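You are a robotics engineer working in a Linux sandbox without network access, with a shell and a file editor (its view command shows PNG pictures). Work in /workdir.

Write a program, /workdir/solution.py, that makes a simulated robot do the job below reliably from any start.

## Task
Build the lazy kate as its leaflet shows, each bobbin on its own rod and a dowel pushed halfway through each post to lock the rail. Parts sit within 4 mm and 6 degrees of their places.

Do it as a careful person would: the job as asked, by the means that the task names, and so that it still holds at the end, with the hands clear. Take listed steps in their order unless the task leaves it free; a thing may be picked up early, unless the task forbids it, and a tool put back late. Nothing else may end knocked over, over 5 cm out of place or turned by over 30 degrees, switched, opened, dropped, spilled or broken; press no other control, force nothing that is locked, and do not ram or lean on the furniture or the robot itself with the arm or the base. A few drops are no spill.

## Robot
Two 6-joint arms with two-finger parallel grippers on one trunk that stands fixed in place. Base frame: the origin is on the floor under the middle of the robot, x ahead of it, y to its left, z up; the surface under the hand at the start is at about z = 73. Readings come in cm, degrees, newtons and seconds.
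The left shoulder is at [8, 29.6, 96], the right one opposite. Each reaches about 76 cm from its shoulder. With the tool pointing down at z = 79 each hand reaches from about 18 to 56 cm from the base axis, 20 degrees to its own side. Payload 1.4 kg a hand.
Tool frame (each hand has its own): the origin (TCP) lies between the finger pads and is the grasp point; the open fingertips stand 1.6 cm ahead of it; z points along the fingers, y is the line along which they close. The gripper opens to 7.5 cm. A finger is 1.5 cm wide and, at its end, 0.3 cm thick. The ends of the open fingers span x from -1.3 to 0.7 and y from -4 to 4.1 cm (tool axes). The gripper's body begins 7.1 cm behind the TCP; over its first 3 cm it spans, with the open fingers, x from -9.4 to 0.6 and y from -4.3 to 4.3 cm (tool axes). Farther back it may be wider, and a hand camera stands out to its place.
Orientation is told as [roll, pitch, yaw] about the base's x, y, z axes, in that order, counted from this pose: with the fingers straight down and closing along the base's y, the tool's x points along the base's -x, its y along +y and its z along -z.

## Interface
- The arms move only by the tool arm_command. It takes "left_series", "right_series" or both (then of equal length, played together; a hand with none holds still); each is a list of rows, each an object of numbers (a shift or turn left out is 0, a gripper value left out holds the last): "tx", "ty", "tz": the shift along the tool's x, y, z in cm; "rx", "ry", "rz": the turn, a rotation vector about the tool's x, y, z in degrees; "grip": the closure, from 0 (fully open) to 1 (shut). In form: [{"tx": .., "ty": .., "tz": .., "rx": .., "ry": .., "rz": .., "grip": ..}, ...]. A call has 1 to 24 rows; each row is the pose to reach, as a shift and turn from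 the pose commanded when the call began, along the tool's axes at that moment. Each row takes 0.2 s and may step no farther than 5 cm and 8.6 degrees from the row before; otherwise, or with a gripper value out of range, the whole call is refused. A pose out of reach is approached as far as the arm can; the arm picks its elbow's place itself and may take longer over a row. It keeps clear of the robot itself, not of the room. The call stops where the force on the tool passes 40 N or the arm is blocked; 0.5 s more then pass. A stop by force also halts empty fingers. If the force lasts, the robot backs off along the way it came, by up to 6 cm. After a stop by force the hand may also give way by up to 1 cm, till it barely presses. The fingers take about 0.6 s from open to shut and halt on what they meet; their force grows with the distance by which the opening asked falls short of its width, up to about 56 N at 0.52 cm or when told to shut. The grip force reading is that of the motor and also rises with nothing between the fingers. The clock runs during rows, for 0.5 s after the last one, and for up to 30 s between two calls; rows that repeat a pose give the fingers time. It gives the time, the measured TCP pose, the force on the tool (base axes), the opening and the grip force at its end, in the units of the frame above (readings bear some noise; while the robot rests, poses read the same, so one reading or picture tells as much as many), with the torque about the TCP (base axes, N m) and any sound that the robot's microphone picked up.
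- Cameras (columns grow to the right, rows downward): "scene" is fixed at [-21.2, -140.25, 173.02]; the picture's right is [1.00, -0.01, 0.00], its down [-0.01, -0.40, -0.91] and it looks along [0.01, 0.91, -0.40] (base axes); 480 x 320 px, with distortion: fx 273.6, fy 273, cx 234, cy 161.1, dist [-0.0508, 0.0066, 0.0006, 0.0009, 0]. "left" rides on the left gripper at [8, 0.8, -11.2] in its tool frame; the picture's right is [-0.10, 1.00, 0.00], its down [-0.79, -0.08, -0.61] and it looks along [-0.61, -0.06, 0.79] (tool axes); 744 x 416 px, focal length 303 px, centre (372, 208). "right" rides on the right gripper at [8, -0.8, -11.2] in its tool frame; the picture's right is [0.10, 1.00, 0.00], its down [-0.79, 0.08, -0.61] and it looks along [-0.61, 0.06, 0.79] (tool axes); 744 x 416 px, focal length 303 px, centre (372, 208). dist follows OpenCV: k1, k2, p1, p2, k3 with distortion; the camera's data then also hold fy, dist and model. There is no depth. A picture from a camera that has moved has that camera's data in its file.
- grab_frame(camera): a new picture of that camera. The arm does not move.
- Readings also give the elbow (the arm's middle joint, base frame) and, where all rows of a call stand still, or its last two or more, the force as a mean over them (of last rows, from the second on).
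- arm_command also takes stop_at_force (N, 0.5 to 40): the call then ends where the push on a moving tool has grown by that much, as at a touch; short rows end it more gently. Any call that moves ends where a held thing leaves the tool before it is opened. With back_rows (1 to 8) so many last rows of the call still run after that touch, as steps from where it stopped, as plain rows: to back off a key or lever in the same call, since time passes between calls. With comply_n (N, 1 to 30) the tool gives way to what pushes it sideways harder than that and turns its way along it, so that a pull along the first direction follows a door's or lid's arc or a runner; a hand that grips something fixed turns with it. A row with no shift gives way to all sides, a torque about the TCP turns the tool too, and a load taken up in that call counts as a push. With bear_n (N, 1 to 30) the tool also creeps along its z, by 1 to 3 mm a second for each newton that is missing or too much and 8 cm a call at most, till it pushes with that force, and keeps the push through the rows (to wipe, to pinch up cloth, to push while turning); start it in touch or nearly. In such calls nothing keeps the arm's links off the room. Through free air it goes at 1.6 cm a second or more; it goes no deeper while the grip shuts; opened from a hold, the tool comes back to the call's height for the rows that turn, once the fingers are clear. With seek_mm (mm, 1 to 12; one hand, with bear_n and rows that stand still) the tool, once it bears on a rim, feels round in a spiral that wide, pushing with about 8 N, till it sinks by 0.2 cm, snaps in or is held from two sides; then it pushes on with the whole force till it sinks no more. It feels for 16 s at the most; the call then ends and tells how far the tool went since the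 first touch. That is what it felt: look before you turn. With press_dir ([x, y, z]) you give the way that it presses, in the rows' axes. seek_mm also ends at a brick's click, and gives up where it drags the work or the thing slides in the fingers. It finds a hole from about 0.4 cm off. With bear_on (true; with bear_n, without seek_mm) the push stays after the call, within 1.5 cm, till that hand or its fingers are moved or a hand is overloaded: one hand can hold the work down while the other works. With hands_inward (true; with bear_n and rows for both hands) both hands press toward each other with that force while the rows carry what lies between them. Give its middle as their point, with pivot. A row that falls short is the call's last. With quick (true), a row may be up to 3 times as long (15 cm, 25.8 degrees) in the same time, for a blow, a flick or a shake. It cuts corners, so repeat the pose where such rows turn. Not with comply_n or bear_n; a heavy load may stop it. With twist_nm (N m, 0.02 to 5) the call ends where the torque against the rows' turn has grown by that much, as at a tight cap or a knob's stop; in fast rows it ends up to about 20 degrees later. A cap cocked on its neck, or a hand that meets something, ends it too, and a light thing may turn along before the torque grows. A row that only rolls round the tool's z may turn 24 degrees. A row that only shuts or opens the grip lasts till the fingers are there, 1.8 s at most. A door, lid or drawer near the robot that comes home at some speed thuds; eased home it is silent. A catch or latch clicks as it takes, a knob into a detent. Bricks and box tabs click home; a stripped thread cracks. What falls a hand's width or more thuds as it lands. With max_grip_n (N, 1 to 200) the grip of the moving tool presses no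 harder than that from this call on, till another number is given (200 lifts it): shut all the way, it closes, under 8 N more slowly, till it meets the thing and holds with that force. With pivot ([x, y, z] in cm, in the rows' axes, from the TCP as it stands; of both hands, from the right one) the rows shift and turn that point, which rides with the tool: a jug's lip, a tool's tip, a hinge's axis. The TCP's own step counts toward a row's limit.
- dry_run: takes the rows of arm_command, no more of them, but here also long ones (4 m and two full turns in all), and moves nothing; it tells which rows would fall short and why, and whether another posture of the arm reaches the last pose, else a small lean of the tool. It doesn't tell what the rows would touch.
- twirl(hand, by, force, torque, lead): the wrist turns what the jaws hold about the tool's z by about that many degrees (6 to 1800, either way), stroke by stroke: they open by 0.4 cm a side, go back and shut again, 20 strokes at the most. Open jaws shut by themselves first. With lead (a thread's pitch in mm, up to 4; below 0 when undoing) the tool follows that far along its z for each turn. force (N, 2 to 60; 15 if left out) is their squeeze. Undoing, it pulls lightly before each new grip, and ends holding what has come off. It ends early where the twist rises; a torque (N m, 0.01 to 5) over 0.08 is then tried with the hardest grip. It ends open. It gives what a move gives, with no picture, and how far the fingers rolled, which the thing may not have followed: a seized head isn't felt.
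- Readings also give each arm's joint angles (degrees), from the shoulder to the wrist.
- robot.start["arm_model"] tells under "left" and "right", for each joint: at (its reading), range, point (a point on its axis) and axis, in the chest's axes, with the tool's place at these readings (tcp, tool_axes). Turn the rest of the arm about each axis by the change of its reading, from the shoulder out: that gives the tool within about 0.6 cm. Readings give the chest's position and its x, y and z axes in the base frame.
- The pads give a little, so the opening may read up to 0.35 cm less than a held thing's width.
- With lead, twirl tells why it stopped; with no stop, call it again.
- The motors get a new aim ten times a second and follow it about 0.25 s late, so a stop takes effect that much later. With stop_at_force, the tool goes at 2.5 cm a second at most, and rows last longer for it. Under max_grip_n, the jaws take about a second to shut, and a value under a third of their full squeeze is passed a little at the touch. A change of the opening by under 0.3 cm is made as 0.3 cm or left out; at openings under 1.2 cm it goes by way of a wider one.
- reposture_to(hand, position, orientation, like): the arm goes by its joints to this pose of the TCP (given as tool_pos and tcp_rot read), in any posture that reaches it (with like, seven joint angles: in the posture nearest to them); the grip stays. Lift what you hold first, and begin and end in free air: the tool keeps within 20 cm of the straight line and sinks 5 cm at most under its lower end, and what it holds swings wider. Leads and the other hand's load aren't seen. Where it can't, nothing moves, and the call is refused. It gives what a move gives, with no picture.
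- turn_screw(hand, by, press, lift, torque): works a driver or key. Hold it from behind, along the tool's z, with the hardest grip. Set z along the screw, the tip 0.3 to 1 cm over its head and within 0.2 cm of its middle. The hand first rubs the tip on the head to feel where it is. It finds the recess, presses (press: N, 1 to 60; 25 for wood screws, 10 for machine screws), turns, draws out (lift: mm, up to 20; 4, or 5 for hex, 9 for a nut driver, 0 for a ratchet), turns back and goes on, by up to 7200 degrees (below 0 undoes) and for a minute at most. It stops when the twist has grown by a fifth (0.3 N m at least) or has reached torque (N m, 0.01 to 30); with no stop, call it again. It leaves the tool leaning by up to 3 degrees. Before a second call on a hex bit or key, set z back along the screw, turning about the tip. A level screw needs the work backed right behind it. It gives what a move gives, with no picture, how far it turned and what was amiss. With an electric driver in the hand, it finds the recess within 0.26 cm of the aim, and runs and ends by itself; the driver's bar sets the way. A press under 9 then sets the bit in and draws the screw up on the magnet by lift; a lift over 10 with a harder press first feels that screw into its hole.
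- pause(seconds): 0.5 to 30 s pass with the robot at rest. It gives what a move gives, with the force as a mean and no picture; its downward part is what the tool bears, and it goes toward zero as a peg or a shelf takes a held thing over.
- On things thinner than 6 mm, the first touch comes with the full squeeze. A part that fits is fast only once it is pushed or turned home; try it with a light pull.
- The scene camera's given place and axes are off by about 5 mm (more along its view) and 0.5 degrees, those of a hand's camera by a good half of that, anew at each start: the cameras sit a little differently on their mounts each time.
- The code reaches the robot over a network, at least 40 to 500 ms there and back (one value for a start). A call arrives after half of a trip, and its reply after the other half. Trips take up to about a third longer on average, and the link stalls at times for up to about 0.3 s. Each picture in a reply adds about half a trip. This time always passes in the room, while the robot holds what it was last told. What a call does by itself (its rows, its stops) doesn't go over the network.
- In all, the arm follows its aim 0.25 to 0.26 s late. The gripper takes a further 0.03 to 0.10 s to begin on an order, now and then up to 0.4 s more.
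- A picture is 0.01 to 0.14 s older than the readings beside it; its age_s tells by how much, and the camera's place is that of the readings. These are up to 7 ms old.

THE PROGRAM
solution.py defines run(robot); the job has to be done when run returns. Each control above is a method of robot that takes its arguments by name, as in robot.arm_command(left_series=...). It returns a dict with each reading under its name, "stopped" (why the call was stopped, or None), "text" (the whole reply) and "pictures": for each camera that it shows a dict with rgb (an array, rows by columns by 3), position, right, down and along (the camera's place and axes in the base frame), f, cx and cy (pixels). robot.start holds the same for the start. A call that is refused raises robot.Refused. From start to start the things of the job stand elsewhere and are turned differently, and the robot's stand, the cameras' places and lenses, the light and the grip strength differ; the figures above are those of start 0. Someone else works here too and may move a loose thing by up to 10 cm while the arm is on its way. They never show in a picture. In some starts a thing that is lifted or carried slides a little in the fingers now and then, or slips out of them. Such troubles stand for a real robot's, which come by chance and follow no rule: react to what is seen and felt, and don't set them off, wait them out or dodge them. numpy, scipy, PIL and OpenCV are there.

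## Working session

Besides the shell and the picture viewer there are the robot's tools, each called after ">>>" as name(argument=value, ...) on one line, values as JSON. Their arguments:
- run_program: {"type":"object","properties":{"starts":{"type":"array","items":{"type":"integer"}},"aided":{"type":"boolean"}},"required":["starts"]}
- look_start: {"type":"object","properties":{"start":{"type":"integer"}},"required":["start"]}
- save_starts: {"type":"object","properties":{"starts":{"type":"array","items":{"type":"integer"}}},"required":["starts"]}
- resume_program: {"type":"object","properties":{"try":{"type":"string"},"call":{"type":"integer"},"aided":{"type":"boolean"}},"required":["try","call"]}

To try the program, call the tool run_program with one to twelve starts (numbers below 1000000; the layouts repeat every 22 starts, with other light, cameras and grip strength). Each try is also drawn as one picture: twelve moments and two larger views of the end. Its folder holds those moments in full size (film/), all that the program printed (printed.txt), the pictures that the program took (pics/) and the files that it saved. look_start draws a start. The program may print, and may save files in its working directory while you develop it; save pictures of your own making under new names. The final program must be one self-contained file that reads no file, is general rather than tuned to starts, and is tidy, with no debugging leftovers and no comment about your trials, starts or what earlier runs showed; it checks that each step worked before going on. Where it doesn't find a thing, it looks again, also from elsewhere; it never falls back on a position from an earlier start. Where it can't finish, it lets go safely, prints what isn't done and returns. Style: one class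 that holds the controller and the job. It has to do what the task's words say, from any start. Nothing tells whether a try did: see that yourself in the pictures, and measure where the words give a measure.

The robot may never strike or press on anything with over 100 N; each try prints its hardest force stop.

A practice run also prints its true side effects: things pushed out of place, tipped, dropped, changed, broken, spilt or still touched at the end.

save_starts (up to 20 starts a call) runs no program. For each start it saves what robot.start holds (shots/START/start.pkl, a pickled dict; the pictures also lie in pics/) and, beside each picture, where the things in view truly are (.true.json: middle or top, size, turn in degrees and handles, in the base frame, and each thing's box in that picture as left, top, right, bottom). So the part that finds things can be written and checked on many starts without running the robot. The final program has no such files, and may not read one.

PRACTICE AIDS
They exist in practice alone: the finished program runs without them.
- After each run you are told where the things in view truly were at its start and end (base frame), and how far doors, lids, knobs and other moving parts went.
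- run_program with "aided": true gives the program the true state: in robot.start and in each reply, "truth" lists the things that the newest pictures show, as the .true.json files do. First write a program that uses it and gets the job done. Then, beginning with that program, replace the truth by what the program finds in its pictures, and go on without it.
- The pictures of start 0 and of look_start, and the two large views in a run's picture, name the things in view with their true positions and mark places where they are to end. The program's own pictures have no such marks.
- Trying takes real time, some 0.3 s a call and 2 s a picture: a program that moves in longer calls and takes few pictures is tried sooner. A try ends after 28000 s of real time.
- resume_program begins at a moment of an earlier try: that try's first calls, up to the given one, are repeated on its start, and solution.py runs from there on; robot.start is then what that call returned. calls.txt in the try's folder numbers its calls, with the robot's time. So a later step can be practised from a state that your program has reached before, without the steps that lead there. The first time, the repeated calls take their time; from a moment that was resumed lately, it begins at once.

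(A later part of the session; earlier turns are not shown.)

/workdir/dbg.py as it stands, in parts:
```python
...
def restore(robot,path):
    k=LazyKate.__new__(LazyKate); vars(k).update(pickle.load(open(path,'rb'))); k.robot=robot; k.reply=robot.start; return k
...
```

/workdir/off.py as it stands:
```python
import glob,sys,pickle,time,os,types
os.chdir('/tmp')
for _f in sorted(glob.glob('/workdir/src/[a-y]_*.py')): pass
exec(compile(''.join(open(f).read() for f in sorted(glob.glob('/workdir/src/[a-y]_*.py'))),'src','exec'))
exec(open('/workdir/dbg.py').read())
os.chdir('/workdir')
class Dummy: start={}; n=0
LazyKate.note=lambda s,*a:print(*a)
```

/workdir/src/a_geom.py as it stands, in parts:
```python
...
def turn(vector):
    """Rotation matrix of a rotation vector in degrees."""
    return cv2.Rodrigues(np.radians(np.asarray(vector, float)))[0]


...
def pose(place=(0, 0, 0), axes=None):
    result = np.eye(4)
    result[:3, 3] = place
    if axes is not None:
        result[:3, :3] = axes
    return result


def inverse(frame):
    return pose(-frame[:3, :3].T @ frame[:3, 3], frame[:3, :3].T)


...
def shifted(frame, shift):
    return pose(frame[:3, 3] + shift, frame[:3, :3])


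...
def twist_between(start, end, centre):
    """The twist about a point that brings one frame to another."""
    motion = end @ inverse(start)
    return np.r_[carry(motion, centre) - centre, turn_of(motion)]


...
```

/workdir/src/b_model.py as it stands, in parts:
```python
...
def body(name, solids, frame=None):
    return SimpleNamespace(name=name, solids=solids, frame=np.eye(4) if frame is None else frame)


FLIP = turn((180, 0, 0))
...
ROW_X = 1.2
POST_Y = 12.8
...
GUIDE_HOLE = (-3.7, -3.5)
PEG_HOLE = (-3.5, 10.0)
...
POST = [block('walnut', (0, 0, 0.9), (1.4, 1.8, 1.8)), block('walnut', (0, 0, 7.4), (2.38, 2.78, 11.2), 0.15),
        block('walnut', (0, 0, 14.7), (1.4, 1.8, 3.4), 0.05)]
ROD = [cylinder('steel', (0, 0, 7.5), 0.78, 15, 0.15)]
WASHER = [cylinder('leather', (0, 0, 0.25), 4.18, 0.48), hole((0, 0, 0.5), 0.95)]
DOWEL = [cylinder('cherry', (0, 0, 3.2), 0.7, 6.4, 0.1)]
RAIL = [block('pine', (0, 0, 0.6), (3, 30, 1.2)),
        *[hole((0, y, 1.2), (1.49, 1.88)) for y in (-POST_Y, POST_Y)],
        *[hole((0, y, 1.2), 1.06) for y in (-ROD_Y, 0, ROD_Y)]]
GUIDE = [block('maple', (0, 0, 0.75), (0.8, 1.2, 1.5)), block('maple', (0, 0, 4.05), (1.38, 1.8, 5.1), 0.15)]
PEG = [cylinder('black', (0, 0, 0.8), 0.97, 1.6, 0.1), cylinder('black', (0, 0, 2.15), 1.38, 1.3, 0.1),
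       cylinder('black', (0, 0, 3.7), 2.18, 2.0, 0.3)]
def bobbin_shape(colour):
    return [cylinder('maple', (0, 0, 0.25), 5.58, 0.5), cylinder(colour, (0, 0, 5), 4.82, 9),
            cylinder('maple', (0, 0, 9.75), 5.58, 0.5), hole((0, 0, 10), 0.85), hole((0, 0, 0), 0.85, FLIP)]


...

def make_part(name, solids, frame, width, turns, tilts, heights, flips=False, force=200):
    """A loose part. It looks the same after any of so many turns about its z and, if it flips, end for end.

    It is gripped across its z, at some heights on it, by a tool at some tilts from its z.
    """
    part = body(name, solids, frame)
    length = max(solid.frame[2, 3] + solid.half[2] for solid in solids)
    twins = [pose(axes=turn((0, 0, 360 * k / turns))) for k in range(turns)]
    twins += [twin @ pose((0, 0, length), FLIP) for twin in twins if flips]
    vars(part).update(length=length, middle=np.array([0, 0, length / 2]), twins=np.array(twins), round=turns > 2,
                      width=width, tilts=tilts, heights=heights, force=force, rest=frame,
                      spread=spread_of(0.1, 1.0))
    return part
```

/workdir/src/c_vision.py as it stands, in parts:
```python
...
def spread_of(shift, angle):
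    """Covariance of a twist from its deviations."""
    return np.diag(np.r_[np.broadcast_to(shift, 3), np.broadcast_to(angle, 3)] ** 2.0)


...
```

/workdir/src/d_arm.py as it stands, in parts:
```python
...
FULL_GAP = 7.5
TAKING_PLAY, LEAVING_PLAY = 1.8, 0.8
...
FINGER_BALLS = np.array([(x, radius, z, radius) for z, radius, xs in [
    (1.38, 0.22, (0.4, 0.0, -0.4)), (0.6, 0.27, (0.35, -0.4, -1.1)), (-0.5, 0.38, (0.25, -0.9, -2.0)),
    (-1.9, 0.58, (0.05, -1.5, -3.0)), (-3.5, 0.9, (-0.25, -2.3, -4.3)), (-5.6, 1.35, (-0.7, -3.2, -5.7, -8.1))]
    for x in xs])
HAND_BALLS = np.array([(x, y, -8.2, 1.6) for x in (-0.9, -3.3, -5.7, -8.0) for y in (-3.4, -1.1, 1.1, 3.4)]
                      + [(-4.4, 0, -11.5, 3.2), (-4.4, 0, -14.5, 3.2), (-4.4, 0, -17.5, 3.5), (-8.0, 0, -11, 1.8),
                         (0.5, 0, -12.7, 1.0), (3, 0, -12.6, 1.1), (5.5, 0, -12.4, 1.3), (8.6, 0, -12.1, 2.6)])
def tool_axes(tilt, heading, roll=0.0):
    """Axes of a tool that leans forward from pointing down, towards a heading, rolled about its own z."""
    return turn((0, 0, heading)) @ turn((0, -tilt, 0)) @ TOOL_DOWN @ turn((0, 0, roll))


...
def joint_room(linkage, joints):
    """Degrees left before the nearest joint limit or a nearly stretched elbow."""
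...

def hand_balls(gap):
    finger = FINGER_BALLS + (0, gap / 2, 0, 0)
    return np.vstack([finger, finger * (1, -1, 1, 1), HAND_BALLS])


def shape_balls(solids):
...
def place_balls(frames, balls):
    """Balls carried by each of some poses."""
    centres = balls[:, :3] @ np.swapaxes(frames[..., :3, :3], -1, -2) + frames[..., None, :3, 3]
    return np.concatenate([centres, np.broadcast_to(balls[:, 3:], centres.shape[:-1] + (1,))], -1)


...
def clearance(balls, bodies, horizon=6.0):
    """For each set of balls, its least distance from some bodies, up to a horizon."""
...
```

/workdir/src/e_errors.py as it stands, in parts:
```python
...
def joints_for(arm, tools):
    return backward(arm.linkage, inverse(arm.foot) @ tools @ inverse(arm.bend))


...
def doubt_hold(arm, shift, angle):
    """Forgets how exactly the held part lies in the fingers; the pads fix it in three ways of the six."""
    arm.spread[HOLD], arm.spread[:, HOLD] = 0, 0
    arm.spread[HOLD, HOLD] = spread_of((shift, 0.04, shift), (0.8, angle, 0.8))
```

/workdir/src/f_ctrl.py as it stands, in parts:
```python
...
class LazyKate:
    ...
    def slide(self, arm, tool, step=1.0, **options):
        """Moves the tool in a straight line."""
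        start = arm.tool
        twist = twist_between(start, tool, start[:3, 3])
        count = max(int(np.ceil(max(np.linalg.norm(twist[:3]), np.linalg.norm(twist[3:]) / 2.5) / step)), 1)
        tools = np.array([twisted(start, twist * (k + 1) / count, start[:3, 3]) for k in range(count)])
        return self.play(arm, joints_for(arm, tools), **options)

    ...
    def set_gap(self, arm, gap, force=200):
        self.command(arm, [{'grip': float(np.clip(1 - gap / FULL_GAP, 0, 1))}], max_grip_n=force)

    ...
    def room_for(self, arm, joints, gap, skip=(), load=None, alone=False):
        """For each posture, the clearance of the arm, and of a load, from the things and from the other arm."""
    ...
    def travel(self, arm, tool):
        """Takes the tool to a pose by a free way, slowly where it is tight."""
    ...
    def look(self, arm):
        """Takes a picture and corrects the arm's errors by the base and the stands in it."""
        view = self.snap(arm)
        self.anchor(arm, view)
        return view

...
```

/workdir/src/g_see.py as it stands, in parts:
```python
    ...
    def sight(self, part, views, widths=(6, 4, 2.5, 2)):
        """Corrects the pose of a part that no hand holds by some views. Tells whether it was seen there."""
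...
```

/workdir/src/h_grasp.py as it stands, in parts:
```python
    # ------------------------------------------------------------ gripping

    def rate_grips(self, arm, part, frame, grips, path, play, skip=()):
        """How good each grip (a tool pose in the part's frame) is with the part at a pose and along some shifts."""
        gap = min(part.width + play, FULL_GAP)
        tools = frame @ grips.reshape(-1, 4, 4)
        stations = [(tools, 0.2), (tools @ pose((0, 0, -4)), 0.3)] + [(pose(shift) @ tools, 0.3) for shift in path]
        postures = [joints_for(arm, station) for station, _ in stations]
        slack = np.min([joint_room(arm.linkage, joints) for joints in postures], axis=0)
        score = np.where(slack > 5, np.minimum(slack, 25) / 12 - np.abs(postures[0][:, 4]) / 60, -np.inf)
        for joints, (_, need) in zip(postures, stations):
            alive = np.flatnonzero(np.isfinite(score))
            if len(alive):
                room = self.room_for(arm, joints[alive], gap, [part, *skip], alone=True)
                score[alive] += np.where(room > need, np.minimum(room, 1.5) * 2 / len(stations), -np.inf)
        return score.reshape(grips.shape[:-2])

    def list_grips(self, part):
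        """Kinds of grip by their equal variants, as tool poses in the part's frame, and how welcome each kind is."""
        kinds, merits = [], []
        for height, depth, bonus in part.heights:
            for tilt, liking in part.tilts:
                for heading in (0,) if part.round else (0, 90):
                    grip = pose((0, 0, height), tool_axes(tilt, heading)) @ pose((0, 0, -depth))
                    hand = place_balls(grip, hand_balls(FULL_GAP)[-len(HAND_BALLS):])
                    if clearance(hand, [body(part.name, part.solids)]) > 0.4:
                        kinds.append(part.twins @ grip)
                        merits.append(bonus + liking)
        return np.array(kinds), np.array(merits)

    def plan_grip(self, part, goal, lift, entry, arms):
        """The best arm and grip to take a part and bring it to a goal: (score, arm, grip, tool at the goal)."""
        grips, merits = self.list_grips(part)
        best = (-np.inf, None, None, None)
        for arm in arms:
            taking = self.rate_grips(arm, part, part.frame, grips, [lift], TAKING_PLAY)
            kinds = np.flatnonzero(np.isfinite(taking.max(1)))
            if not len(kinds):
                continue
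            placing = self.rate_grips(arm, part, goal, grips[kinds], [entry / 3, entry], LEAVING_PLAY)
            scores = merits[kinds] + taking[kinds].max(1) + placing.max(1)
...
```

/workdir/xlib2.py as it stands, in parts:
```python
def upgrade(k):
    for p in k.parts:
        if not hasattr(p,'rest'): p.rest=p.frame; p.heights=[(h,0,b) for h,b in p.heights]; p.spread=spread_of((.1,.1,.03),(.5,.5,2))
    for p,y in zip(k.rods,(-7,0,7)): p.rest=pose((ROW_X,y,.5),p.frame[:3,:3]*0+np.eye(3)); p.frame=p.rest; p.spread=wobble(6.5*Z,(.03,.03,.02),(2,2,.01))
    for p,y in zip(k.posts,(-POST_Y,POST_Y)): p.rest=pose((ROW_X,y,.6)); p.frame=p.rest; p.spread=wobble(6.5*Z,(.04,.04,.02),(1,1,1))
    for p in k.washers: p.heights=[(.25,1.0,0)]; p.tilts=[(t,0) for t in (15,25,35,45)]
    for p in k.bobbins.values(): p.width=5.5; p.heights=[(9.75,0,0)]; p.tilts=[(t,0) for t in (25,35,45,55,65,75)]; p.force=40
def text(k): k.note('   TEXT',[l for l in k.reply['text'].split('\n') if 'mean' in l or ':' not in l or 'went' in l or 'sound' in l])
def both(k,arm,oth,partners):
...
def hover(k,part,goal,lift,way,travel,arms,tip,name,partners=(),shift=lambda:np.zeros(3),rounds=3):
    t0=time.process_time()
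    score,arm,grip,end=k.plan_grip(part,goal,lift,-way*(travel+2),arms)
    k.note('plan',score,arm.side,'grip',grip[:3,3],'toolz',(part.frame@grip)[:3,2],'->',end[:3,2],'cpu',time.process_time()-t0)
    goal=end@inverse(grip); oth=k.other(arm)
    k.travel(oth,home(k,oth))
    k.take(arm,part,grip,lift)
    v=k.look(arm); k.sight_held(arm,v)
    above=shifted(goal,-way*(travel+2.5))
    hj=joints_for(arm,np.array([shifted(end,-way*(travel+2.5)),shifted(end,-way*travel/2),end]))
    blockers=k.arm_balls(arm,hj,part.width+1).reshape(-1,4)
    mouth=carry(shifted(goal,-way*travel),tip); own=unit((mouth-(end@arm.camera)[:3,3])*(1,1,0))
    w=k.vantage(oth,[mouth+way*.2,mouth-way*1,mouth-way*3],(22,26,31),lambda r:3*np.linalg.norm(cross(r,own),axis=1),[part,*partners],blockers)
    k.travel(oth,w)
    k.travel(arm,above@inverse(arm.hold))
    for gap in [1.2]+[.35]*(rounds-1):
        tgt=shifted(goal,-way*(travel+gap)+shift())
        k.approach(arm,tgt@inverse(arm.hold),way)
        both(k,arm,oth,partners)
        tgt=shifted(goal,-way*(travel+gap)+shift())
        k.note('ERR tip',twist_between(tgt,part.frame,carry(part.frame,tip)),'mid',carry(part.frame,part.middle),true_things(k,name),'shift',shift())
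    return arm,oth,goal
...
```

View /workdir/v/m.png

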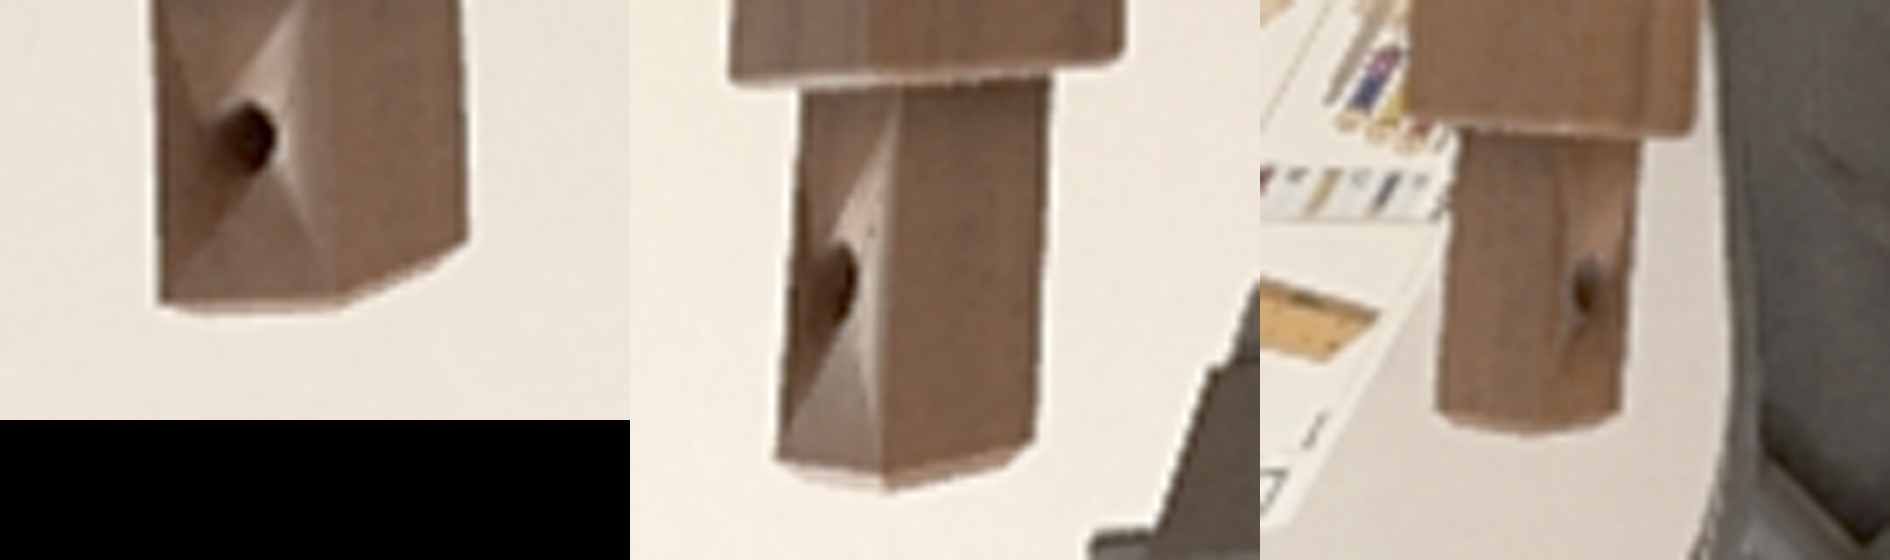

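```bash
cd /workdir; python - <<'E'
s=open('src/b_model.py').read()
s=s[:s.index('def make_part')]
open('src/b_model.py','w').write(s)
open('src/e_parts.py','w').write('''# ---------------------------------------------------------------- the loose parts

def grips_at(spots, tilts, sides):
    """Grips as (tool pose in the part's frame, width, merit).

    spots: (y, z, how far ahead of the TCP, merit); tilts of the tool from the part's z: (degrees, merit);
    sides: (heading, width).
    """
    return [(pose((0, y, z), tool_axes(tilt, heading)) @ pose((0, 0, -ahead)), width, bonus + liking)
            for y, z, ahead, bonus in spots for tilt, liking in tilts for heading, width in sides]


def make_part(kind, frame):
    """A loose part. It looks the same after any of some turns about its z and, if it flips, end for end."""
    upright = [(30, 0), (40, 0), (50, 0), (60, -0.3), (70, -0.8)]
    solids, turns, flips, force, grips = {
        'post': (POST, 2, False, 200, grips_at([(0, 9, 0, 0), (0, 10.5, 0, 0), (0, 12, 0, -0.3)], upright,
                                               [(0, 2.8), (90, 2.4)])),
        'rod': (ROD, 24, True, 200, grips_at([(0, 7, 0, 0.3), (0, 8.5, 0, 0), (0, 10, 0, -0.3)], upright, [(0, 0.8)])),
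        'washer': (WASHER, 24, False, 20, grips_at([(0, 0.25, 1.0, 0)], [(tilt, 0) for tilt in (15, 25, 35, 45)],
                                                   [(0, 4.1)])),
        'rail': (RAIL, 2, False, 200, grips_at([(y, 0.6, 1.3, -abs(y) / 6) for y in (-10, -7, -3.5, 0, 3.5)],
                                               [(tilt, 0) for tilt in (0, 15, 30, 45)], [(90, 3.0)])),
        'dowel': (DOWEL, 24, True, 200, grips_at([(0, z, 0.9, 0) for z in (3.0, 3.4)],
                                                 [(-tilt, 0) for tilt in (35, 45, 55, 65)], [(0, 0.7)])),
        'guide': (GUIDE, 2, False, 200, grips_at([(0, 4.5, 0, 0), (0, 5.5, 0, 0)], [(15, 0)] + upright,
                                                 [(0, 1.8), (90, 1.4)])),
        'peg': (PEG, 24, False, 200, grips_at([(0, 3.7, 0.3, 0)], [(0, 0), (15, 0)] + upright, [(0, 2.2)])),
    }.get(kind) or (bobbin_shape(kind), 24, True, 40,
                    grips_at([(0, 9.75, 0, 0)], [(tilt, 0) for tilt in (25, 35, 45, 55, 65, 75)], [(0, 5.5)]))
    part = body(kind, solids, frame)
    length = max(solid.frame[2, 3] + solid.half[2] for solid in solids)
    twins = [pose(axes=turn((0, 0, 360 * k / turns))) for k in range(turns)]
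    twins += [twin @ pose((0, 0, length), FLIP) for twin in twins if flips]
    grips = [grip for grip in grips if clearance(place_balls(grip[0], HAND_BALLS), [body(kind, solids)]) > 0.4]
    vars(part).update(length=length, middle=length / 2 * Z, twins=np.array(twins), force=force, rest=frame,
                      spread=spread_of((0.1, 0.1, 0.03), (0.5, 0.5, 2)), grips=np.array([grip[0] for grip in grips]),
                      widths=np.array([grip[1] for grip in grips]), merits=np.array([grip[2] for grip in grips]))
    return part


''')
s=open('src/d_arm.py').read()
s=s.replace('''def hand_balls(gap):
    finger = FINGER_BALLS + (0, gap / 2, 0, 0)
    return np.vstack([finger, finger * (1, -1, 1, 1), HAND_BALLS])''','''def hand_balls(gap):
    """Balls that cover a hand, for one gap between its fingers or for each of many."""
    finger = FINGER_BALLS + np.asarray(gap)[..., None, None] * (0, 0.5, 0, 0)
    rest = np.broadcast_to(HAND_BALLS, finger.shape[:-2] + HAND_BALLS.shape)
    return np.concatenate([finger, finger * (1, -1, 1, 1), rest], -2)''')
s=s.replace("centres = balls[:, :3] @ np.swapaxes","centres = balls[..., :3] @ np.swapaxes").replace("np.broadcast_to(balls[:, 3:], centres.shape","np.broadcast_to(balls[..., 3:], centres.shape")
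open('src/d_arm.py','w').write(s)
s=open('src/h_grasp.py').read()
s='''    # ------------------------------------------------------------ gripping

    def rate_grips(self, arm, part, frame, kinds, path, play):
        """Scores of some kinds of grip, by the part's twins, with the part at a pose and shifted along a path."""
        tools = (frame @ part.twins @ part.grips[kinds, None]).reshape(-1, 4, 4)
        gaps = np.minimum(part.widths[kinds] + play, FULL_GAP).repeat(len(part.twins))
        stations = [(tools, 0.2), (tools @ pose((0, 0, -4)), 0.3)] + [(pose(shift) @ tools, 0.3) for shift in path]
        postures = [joints_for(arm, station) for station, _ in stations]
        slack = np.min([joint_room(arm.linkage, joints) for joints in postures], axis=0)
        score = np.where(slack > 5, np.minimum(slack, 25) / 12 - np.abs(postures[0][:, 4]) / 60, -np.inf)
        for joints, (_, need) in zip(postures, stations):
            alive = np.flatnonzero(np.isfinite(score))
            if len(alive):
                room = self.room_for(arm, joints[alive], gaps[alive], [part], alone=True)
                score[alive] += np.where(room > need, np.minimum(room, 1.5) * 2 / len(stations), -np.inf)
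        return score.reshape(len(kinds), -1)

    def plan_grip(self, part, start, goal, lift, entry):
        """The best arm and grip to take a part from a pose and bring it to a goal, or None."""
        plans = []
        for arm in self.arms:
            taking = self.rate_grips(arm, part, start, np.arange(len(part.grips)), [lift], TAKING_PLAY)
            kinds = np.flatnonzero(np.isfinite(taking.max(1)))
            if not len(kinds):
                continue
            placing = self.rate_grips(arm, part, goal, kinds, [entry / 3, entry], LEAVING_PLAY)
            for kind, scores in zip(kinds, placing):
                first, last = part.twins[np.argmax(taking[kind])], part.twins[np.argmax(scores)]
                plans.append(SimpleNamespace(score=part.merits[kind] + taking[kind].max() + scores.max(), arm=arm,
                                             width=part.widths[kind], grip=part.grips[kind], start=start @ first,
                                             goal=goal @ last))
        return max((plan for plan in plans if np.isfinite(plan.score)), key=lambda plan: plan.score, default=None)

    def take(self, part, plan, lift):
        """Grips a part and lifts it."""
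        arm, grip = plan.arm, plan.grip
        part.rest, part.frame = part.rest @ inverse(part.frame) @ plan.start, plan.start
        self.set_gap(arm, FULL_GAP)
        self.travel(arm, part.frame @ grip @ pose((0, 0, -6)))
        self.sight(part, [self.look(arm)])
        self.set_gap(arm, min(plan.width + TAKING_PLAY, FULL_GAP))
        self.slide(arm, part.frame @ grip @ pose((0, 0, -3)))
        self.sight(part, [self.look(arm)])
        self.slide(arm, part.frame @ grip, 0.6)
        self.set_gap(arm, 0, part.force)
        arm.part, arm.hold = part, inverse(arm.tool) @ part.frame
        self.note('hold', twist_between(inverse(grip), arm.hold, np.zeros(3)))
        doubt_hold(arm, 0.15, 2.0)
        self.slide(arm, shifted(arm.tool, lift), 0.6)

'''
open('src/h_grasp.py','w').write(s)
s=open('xlib2.py').read()
s=s[s.index('def text'):]
s='''def upgrade(k):
    for p in k.parts:
        old=dict(vars(p)); vars(p).update(vars(make_part(p.name,p.frame))); p.rest=old['rest']; p.spread=old['spread']
'''+s
s=s.replace("score,arm,grip,end=k.plan_grip(part,goal,lift,-way*(travel+2),arms)","plan=k.plan_grip(part,part.frame,goal,lift,-way*(travel+2)); score,arm,grip,end=plan.score,plan.arm,plan.grip,plan.goal@plan.grip")
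s=s.replace("(part.frame@grip)[:3,2]","(plan.start@grip)[:3,2]").replace("k.take(arm,part,grip,lift)","k.take(part,plan,lift)").replace("part.width+1","plan.width+1")
open('xlib2.py','w').write(s)
E
cat > t1.py <<'E'
exec(open('off.py').read()); exec(open('xlib2.py').read())
k=restore(Dummy,'runs/014_start0/ck_bobbins_186.pkl'); upgrade(k)
def show(n,p):
    print(n,None if p is None else (round(p.score,1),p.arm.side,p.grip[:3,3],(p.start@p.grip)[:3,2],(p.goal@p.grip)[:3,2],joints_for(p.arm,p.goal@p.grip)))
show('rail',k.plan_grip(k.rail,k.rail.frame,pose((ROW_X,0,13.6)),3*Z,5.4*Z))
k.rail.frame=pose((ROW_X,0,13.6))
for d in k.dowels:
  for y in (-POST_Y,POST_Y):
    show('dowel',k.plan_grip(d,d.frame,pose((ROW_X+1,y,15.2),turn((0,-90,0))),3*Z,-4*X))
show('peg',k.plan_grip(k.peg,k.peg.frame,pose((*PEG_HOLE,.9)),3*Z,4*Z))
show('guide',k.plan_grip(k.guide,k.guide.frame,pose((*GUIDE_HOLE,.9)),3*Z,4*Z))
E
python t1.py
```

```text
rail (np.float64(8.0), 'left', array([-0.  , -0.65,  1.73]), array([ 0.01, -0.5 , -0.87]), array([-0.  , -0.5 , -0.87]), array([-21.35,  39.77, -17.86, -33.26, -27.74, -65.09]))
dowel None
dowel None
dowel None
dowel None
peg (np.float64(8.0), 'right', array([-0.23,  0.  ,  3.89]), array([ 0.77, -0.  , -0.64]), array([ 0.74,  0.2 , -0.64]), array([ 59.23,  61.07, -21.54, -79.41, -31.49, -31.93]))
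guide (np.float64(8.8), 'right', array([0. , 0. , 5.5]), array([ 0.77,  0.  , -0.64]), array([ 0.77,  0.  , -0.64]), array([ 52.06,  41.77,  11.05, -88.48, -36.42, -39.27]))
```

```bash
cd /workdir && ls && wc -l src/*.py
```

```text
ba.py
base0.py
cams.pkl
dbg.py
dev.py
kin0.py
lib0.py
mk.py
mont.py
off.py
pics
rough.py
runs
shots
solution.py
src
start0
t1.py
t2.py
t3.py
t4.py
t5.py
tab.py
v
x1.py
x2.py
x3.py
x4.py
xlib.py
xlib2.py
   71 src/a_geom.py
   84 src/b_model.py
  295 src/c_vision.py
  232 src/d_arm.py
  104 src/e_errors.py
   41 src/e_parts.py
  184 src/f_ctrl.py
  101 src/g_see.py
   50 src/h_grasp.py
 1162 total
```

```bash
cd /workdir && cat src/a_geom.py src/b_model.py
```

```text
"""Builds the lazy kate with two soft arms, guided by their hand cameras.

Lengths are in cm and angles in degrees. Poses are 4 x 4 matrices. The kit's frame has its origin on the mat
under the middle of the base, with x towards the leaflet, y to the left and z up.
"""
from types import SimpleNamespace

import cv2
import numpy as np
from scipy.sparse.csgraph import dijkstra
from scipy.spatial.transform import Rotation

X, Y, Z = np.eye(3)


# ---------------------------------------------------------------- poses

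def turn(vector):
    """Rotation matrix of a rotation vector in degrees."""
    return cv2.Rodrigues(np.radians(np.asarray(vector, float)))[0]


def turn_of(matrix):
    """Rotation vector, in degrees, of a rotation matrix or of a pose."""
    return Rotation.from_matrix(matrix[:3, :3]).as_rotvec(degrees=True)


def pose(place=(0, 0, 0), axes=None):
    result = np.eye(4)
    result[:3, 3] = place
    if axes is not None:
        result[:3, :3] = axes
    return result


def inverse(frame):
    return pose(-frame[:3, :3].T @ frame[:3, 3], frame[:3, :3].T)


def carry(frame, points):
    return np.asarray(points, float) @ frame[:3, :3].T + frame[:3, 3]


def shifted(frame, shift):
    return pose(frame[:3, 3] + shift, frame[:3, :3])


def twisted(frame, twist, centre):
    """The frame after a shift (twist[:3]) and a turn (twist[3:]) about a point."""
    axes = turn(twist[3:])
    return pose(centre + twist[:3] - axes @ centre, axes) @ frame


def twist_between(start, end, centre):
    """The twist about a point that brings one frame to another."""
    motion = end @ inverse(start)
    return np.r_[carry(motion, centre) - centre, turn_of(motion)]


def unit(vectors):
    return vectors / np.maximum(np.linalg.norm(vectors, axis=-1, keepdims=True), 1e-9)


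def cross(a, b):
    return a[..., [1, 2, 0]] * b[..., [2, 0, 1]] - a[..., [2, 0, 1]] * b[..., [1, 2, 0]]


def angle_between(a, b):
    return float(np.degrees(np.arccos(np.clip(unit(a) @ unit(b), -1, 1))))


# ---------------------------------------------------------------- the kit's shapes

COLOURS = {
    'mat': (110, 140, 165), 'table': (175, 115, 70), 'pine': (225, 172, 100), 'walnut': (100, 60, 38),
    'leather': (115, 68, 50), 'cherry': (195, 115, 70), 'steel': (130, 112, 96), 'maple': (220, 195, 140),
    'red': (160, 35, 40), 'yellow': (190, 160, 25), 'blue': (30, 50, 125), 'black': (42, 42, 44),
    'paper': (235, 228, 210), 'hole': (60, 42, 26), 'room': (200, 188, 175),
}


def block(colour, centre, size, bevel=0.0, axes=None, edges=True):
    return SimpleNamespace(kind='block', colour=colour, frame=pose(centre, axes), half=np.array(size) / 2,
                           bevel=bevel, edges=edges)


def cylinder(colour, centre, diameter, length, bevel=0.0, axes=None, edges=True):
    solid = block(colour, centre, (diameter, diameter, length), bevel, axes, edges)
    solid.kind = 'cylinder'
    return solid


def hole(centre, size, axes=None):
    """The mouth of a hole in a face: round for one size, else rectangular."""
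    half = np.r_[np.broadcast_to(size, 2), 0] / 2
    return SimpleNamespace(kind='slot' if np.ndim(size) else 'bore', colour='hole', frame=pose(centre, axes),
                           half=half, bevel=0.0, edges=True)


def body(name, solids, frame=None):
    return SimpleNamespace(name=name, solids=solids, frame=np.eye(4) if frame is None else frame)


FLIP = turn((180, 0, 0))
BASE_TOP = 2.4
ROW_X = 1.2
POST_Y = 12.8
ROD_Y = 7.0
GUIDE_HOLE = (-3.7, -3.5)
PEG_HOLE = (-3.5, 10.0)
POST_STANDS = [(0, 26), (0, 35)]
ROD_STANDS = [(10, 24), (10, 30.5), (10, 37)]
WASHER_STANDS = [(-10, 23), (-10, 30.5), (-10, 38)]
DOWEL_STANDS = [(-12.5, -24), (-12.5, -30)]
GUIDE_STAND = (10, -37)
PEG_STAND = (-11, -37)
RAIL_STAND = (-14, 0)

BASE = [block('pine', (0, 0, 1.2), (11.2, 31, 2.4)),
        *[hole((ROW_X, y, BASE_TOP), (1.42, 1.82)) for y in (-POST_Y, POST_Y)],
        *[hole((ROW_X, y, BASE_TOP), 0.78) for y in (-ROD_Y, 0, ROD_Y)],
        hole((*GUIDE_HOLE, BASE_TOP), (0.83, 1.23)), hole((*PEG_HOLE, BASE_TOP), 1.03)]
BOARD = [block('mat', (9, 0, -0.45), (58, 86, 0.9)),
         block('pine', (-6.05, 0, 0.3), (0.7, 18.6, 0.6)),
         *[block('pine', (0, y, 0.3), (6.7, 0.75, 0.6)) for y in (-15.97, 15.97)],
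         *[block('pine', (x, y, 1.0), (2.9, 3.3, 2.0)) for x, y in POST_STANDS],
         *[block('pine', (x, y, 1.5), (2.3, 2.3, 3.0)) for x, y in ROD_STANDS],
         block('pine', (*GUIDE_STAND, 0.85), (2.3, 2.7, 1.7)),
         block('pine', (*PEG_STAND, 0.85), (2.5, 2.5, 1.7)), hole((*PEG_STAND, 1.7), 1.1),
         *[block('pine', (x + dx, y, 0.75), (0.8, 1.9, 1.5), edges=False) for x, y in DOWEL_STANDS for dx in (-2, 2)],
         *[block('pine', (RAIL_STAND[0], y, 0.4), (3.6, 0.8, 0.8), edges=False) for y in (-10, 10)]]
POST = [block('walnut', (0, 0, 0.9), (1.4, 1.8, 1.8)), block('walnut', (0, 0, 7.4), (2.38, 2.78, 11.2), 0.15),
        block('walnut', (0, 0, 14.7), (1.4, 1.8, 3.4), 0.05)]
ROD = [cylinder('steel', (0, 0, 7.5), 0.78, 15, 0.15)]
WASHER = [cylinder('leather', (0, 0, 0.25), 4.18, 0.48), hole((0, 0, 0.5), 0.95)]
DOWEL = [cylinder('cherry', (0, 0, 3.2), 0.7, 6.4, 0.1)]
RAIL = [block('pine', (0, 0, 0.6), (3, 30, 1.2)),
        *[hole((0, y, 1.2), (1.49, 1.88)) for y in (-POST_Y, POST_Y)],
        *[hole((0, y, 1.2), 1.06) for y in (-ROD_Y, 0, ROD_Y)]]
GUIDE = [block('maple', (0, 0, 0.75), (0.8, 1.2, 1.5)), block('maple', (0, 0, 4.05), (1.38, 1.8, 5.1), 0.15)]
PEG = [cylinder('black', (0, 0, 0.8), 0.97, 1.6, 0.1), cylinder('black', (0, 0, 2.15), 1.38, 1.3, 0.1),
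       cylinder('black', (0, 0, 3.7), 2.18, 2.0, 0.3)]


def bobbin_shape(colour):
    return [cylinder('maple', (0, 0, 0.25), 5.58, 0.5), cylinder(colour, (0, 0, 5), 4.82, 9),
            cylinder('maple', (0, 0, 9.75), 5.58, 0.5), hole((0, 0, 10), 0.85), hole((0, 0, 0), 0.85, FLIP)]


TABLE = [block('table', (9, 0, -2.4), (70, 150, 3), edges=False)]
LEAFLET = [block('paper', (28.1, 0, 13.25), (0.6, 42, 32.6), axes=turn((0, 35.6, 0)), edges=False)]
TRUNK = [block('black', (1, 0, 70), (26, 92, 40)), block('black', (-2, 0, 120), (10, 10, 70))]
KIT_GUESS = (44, 3, 73.9)
```

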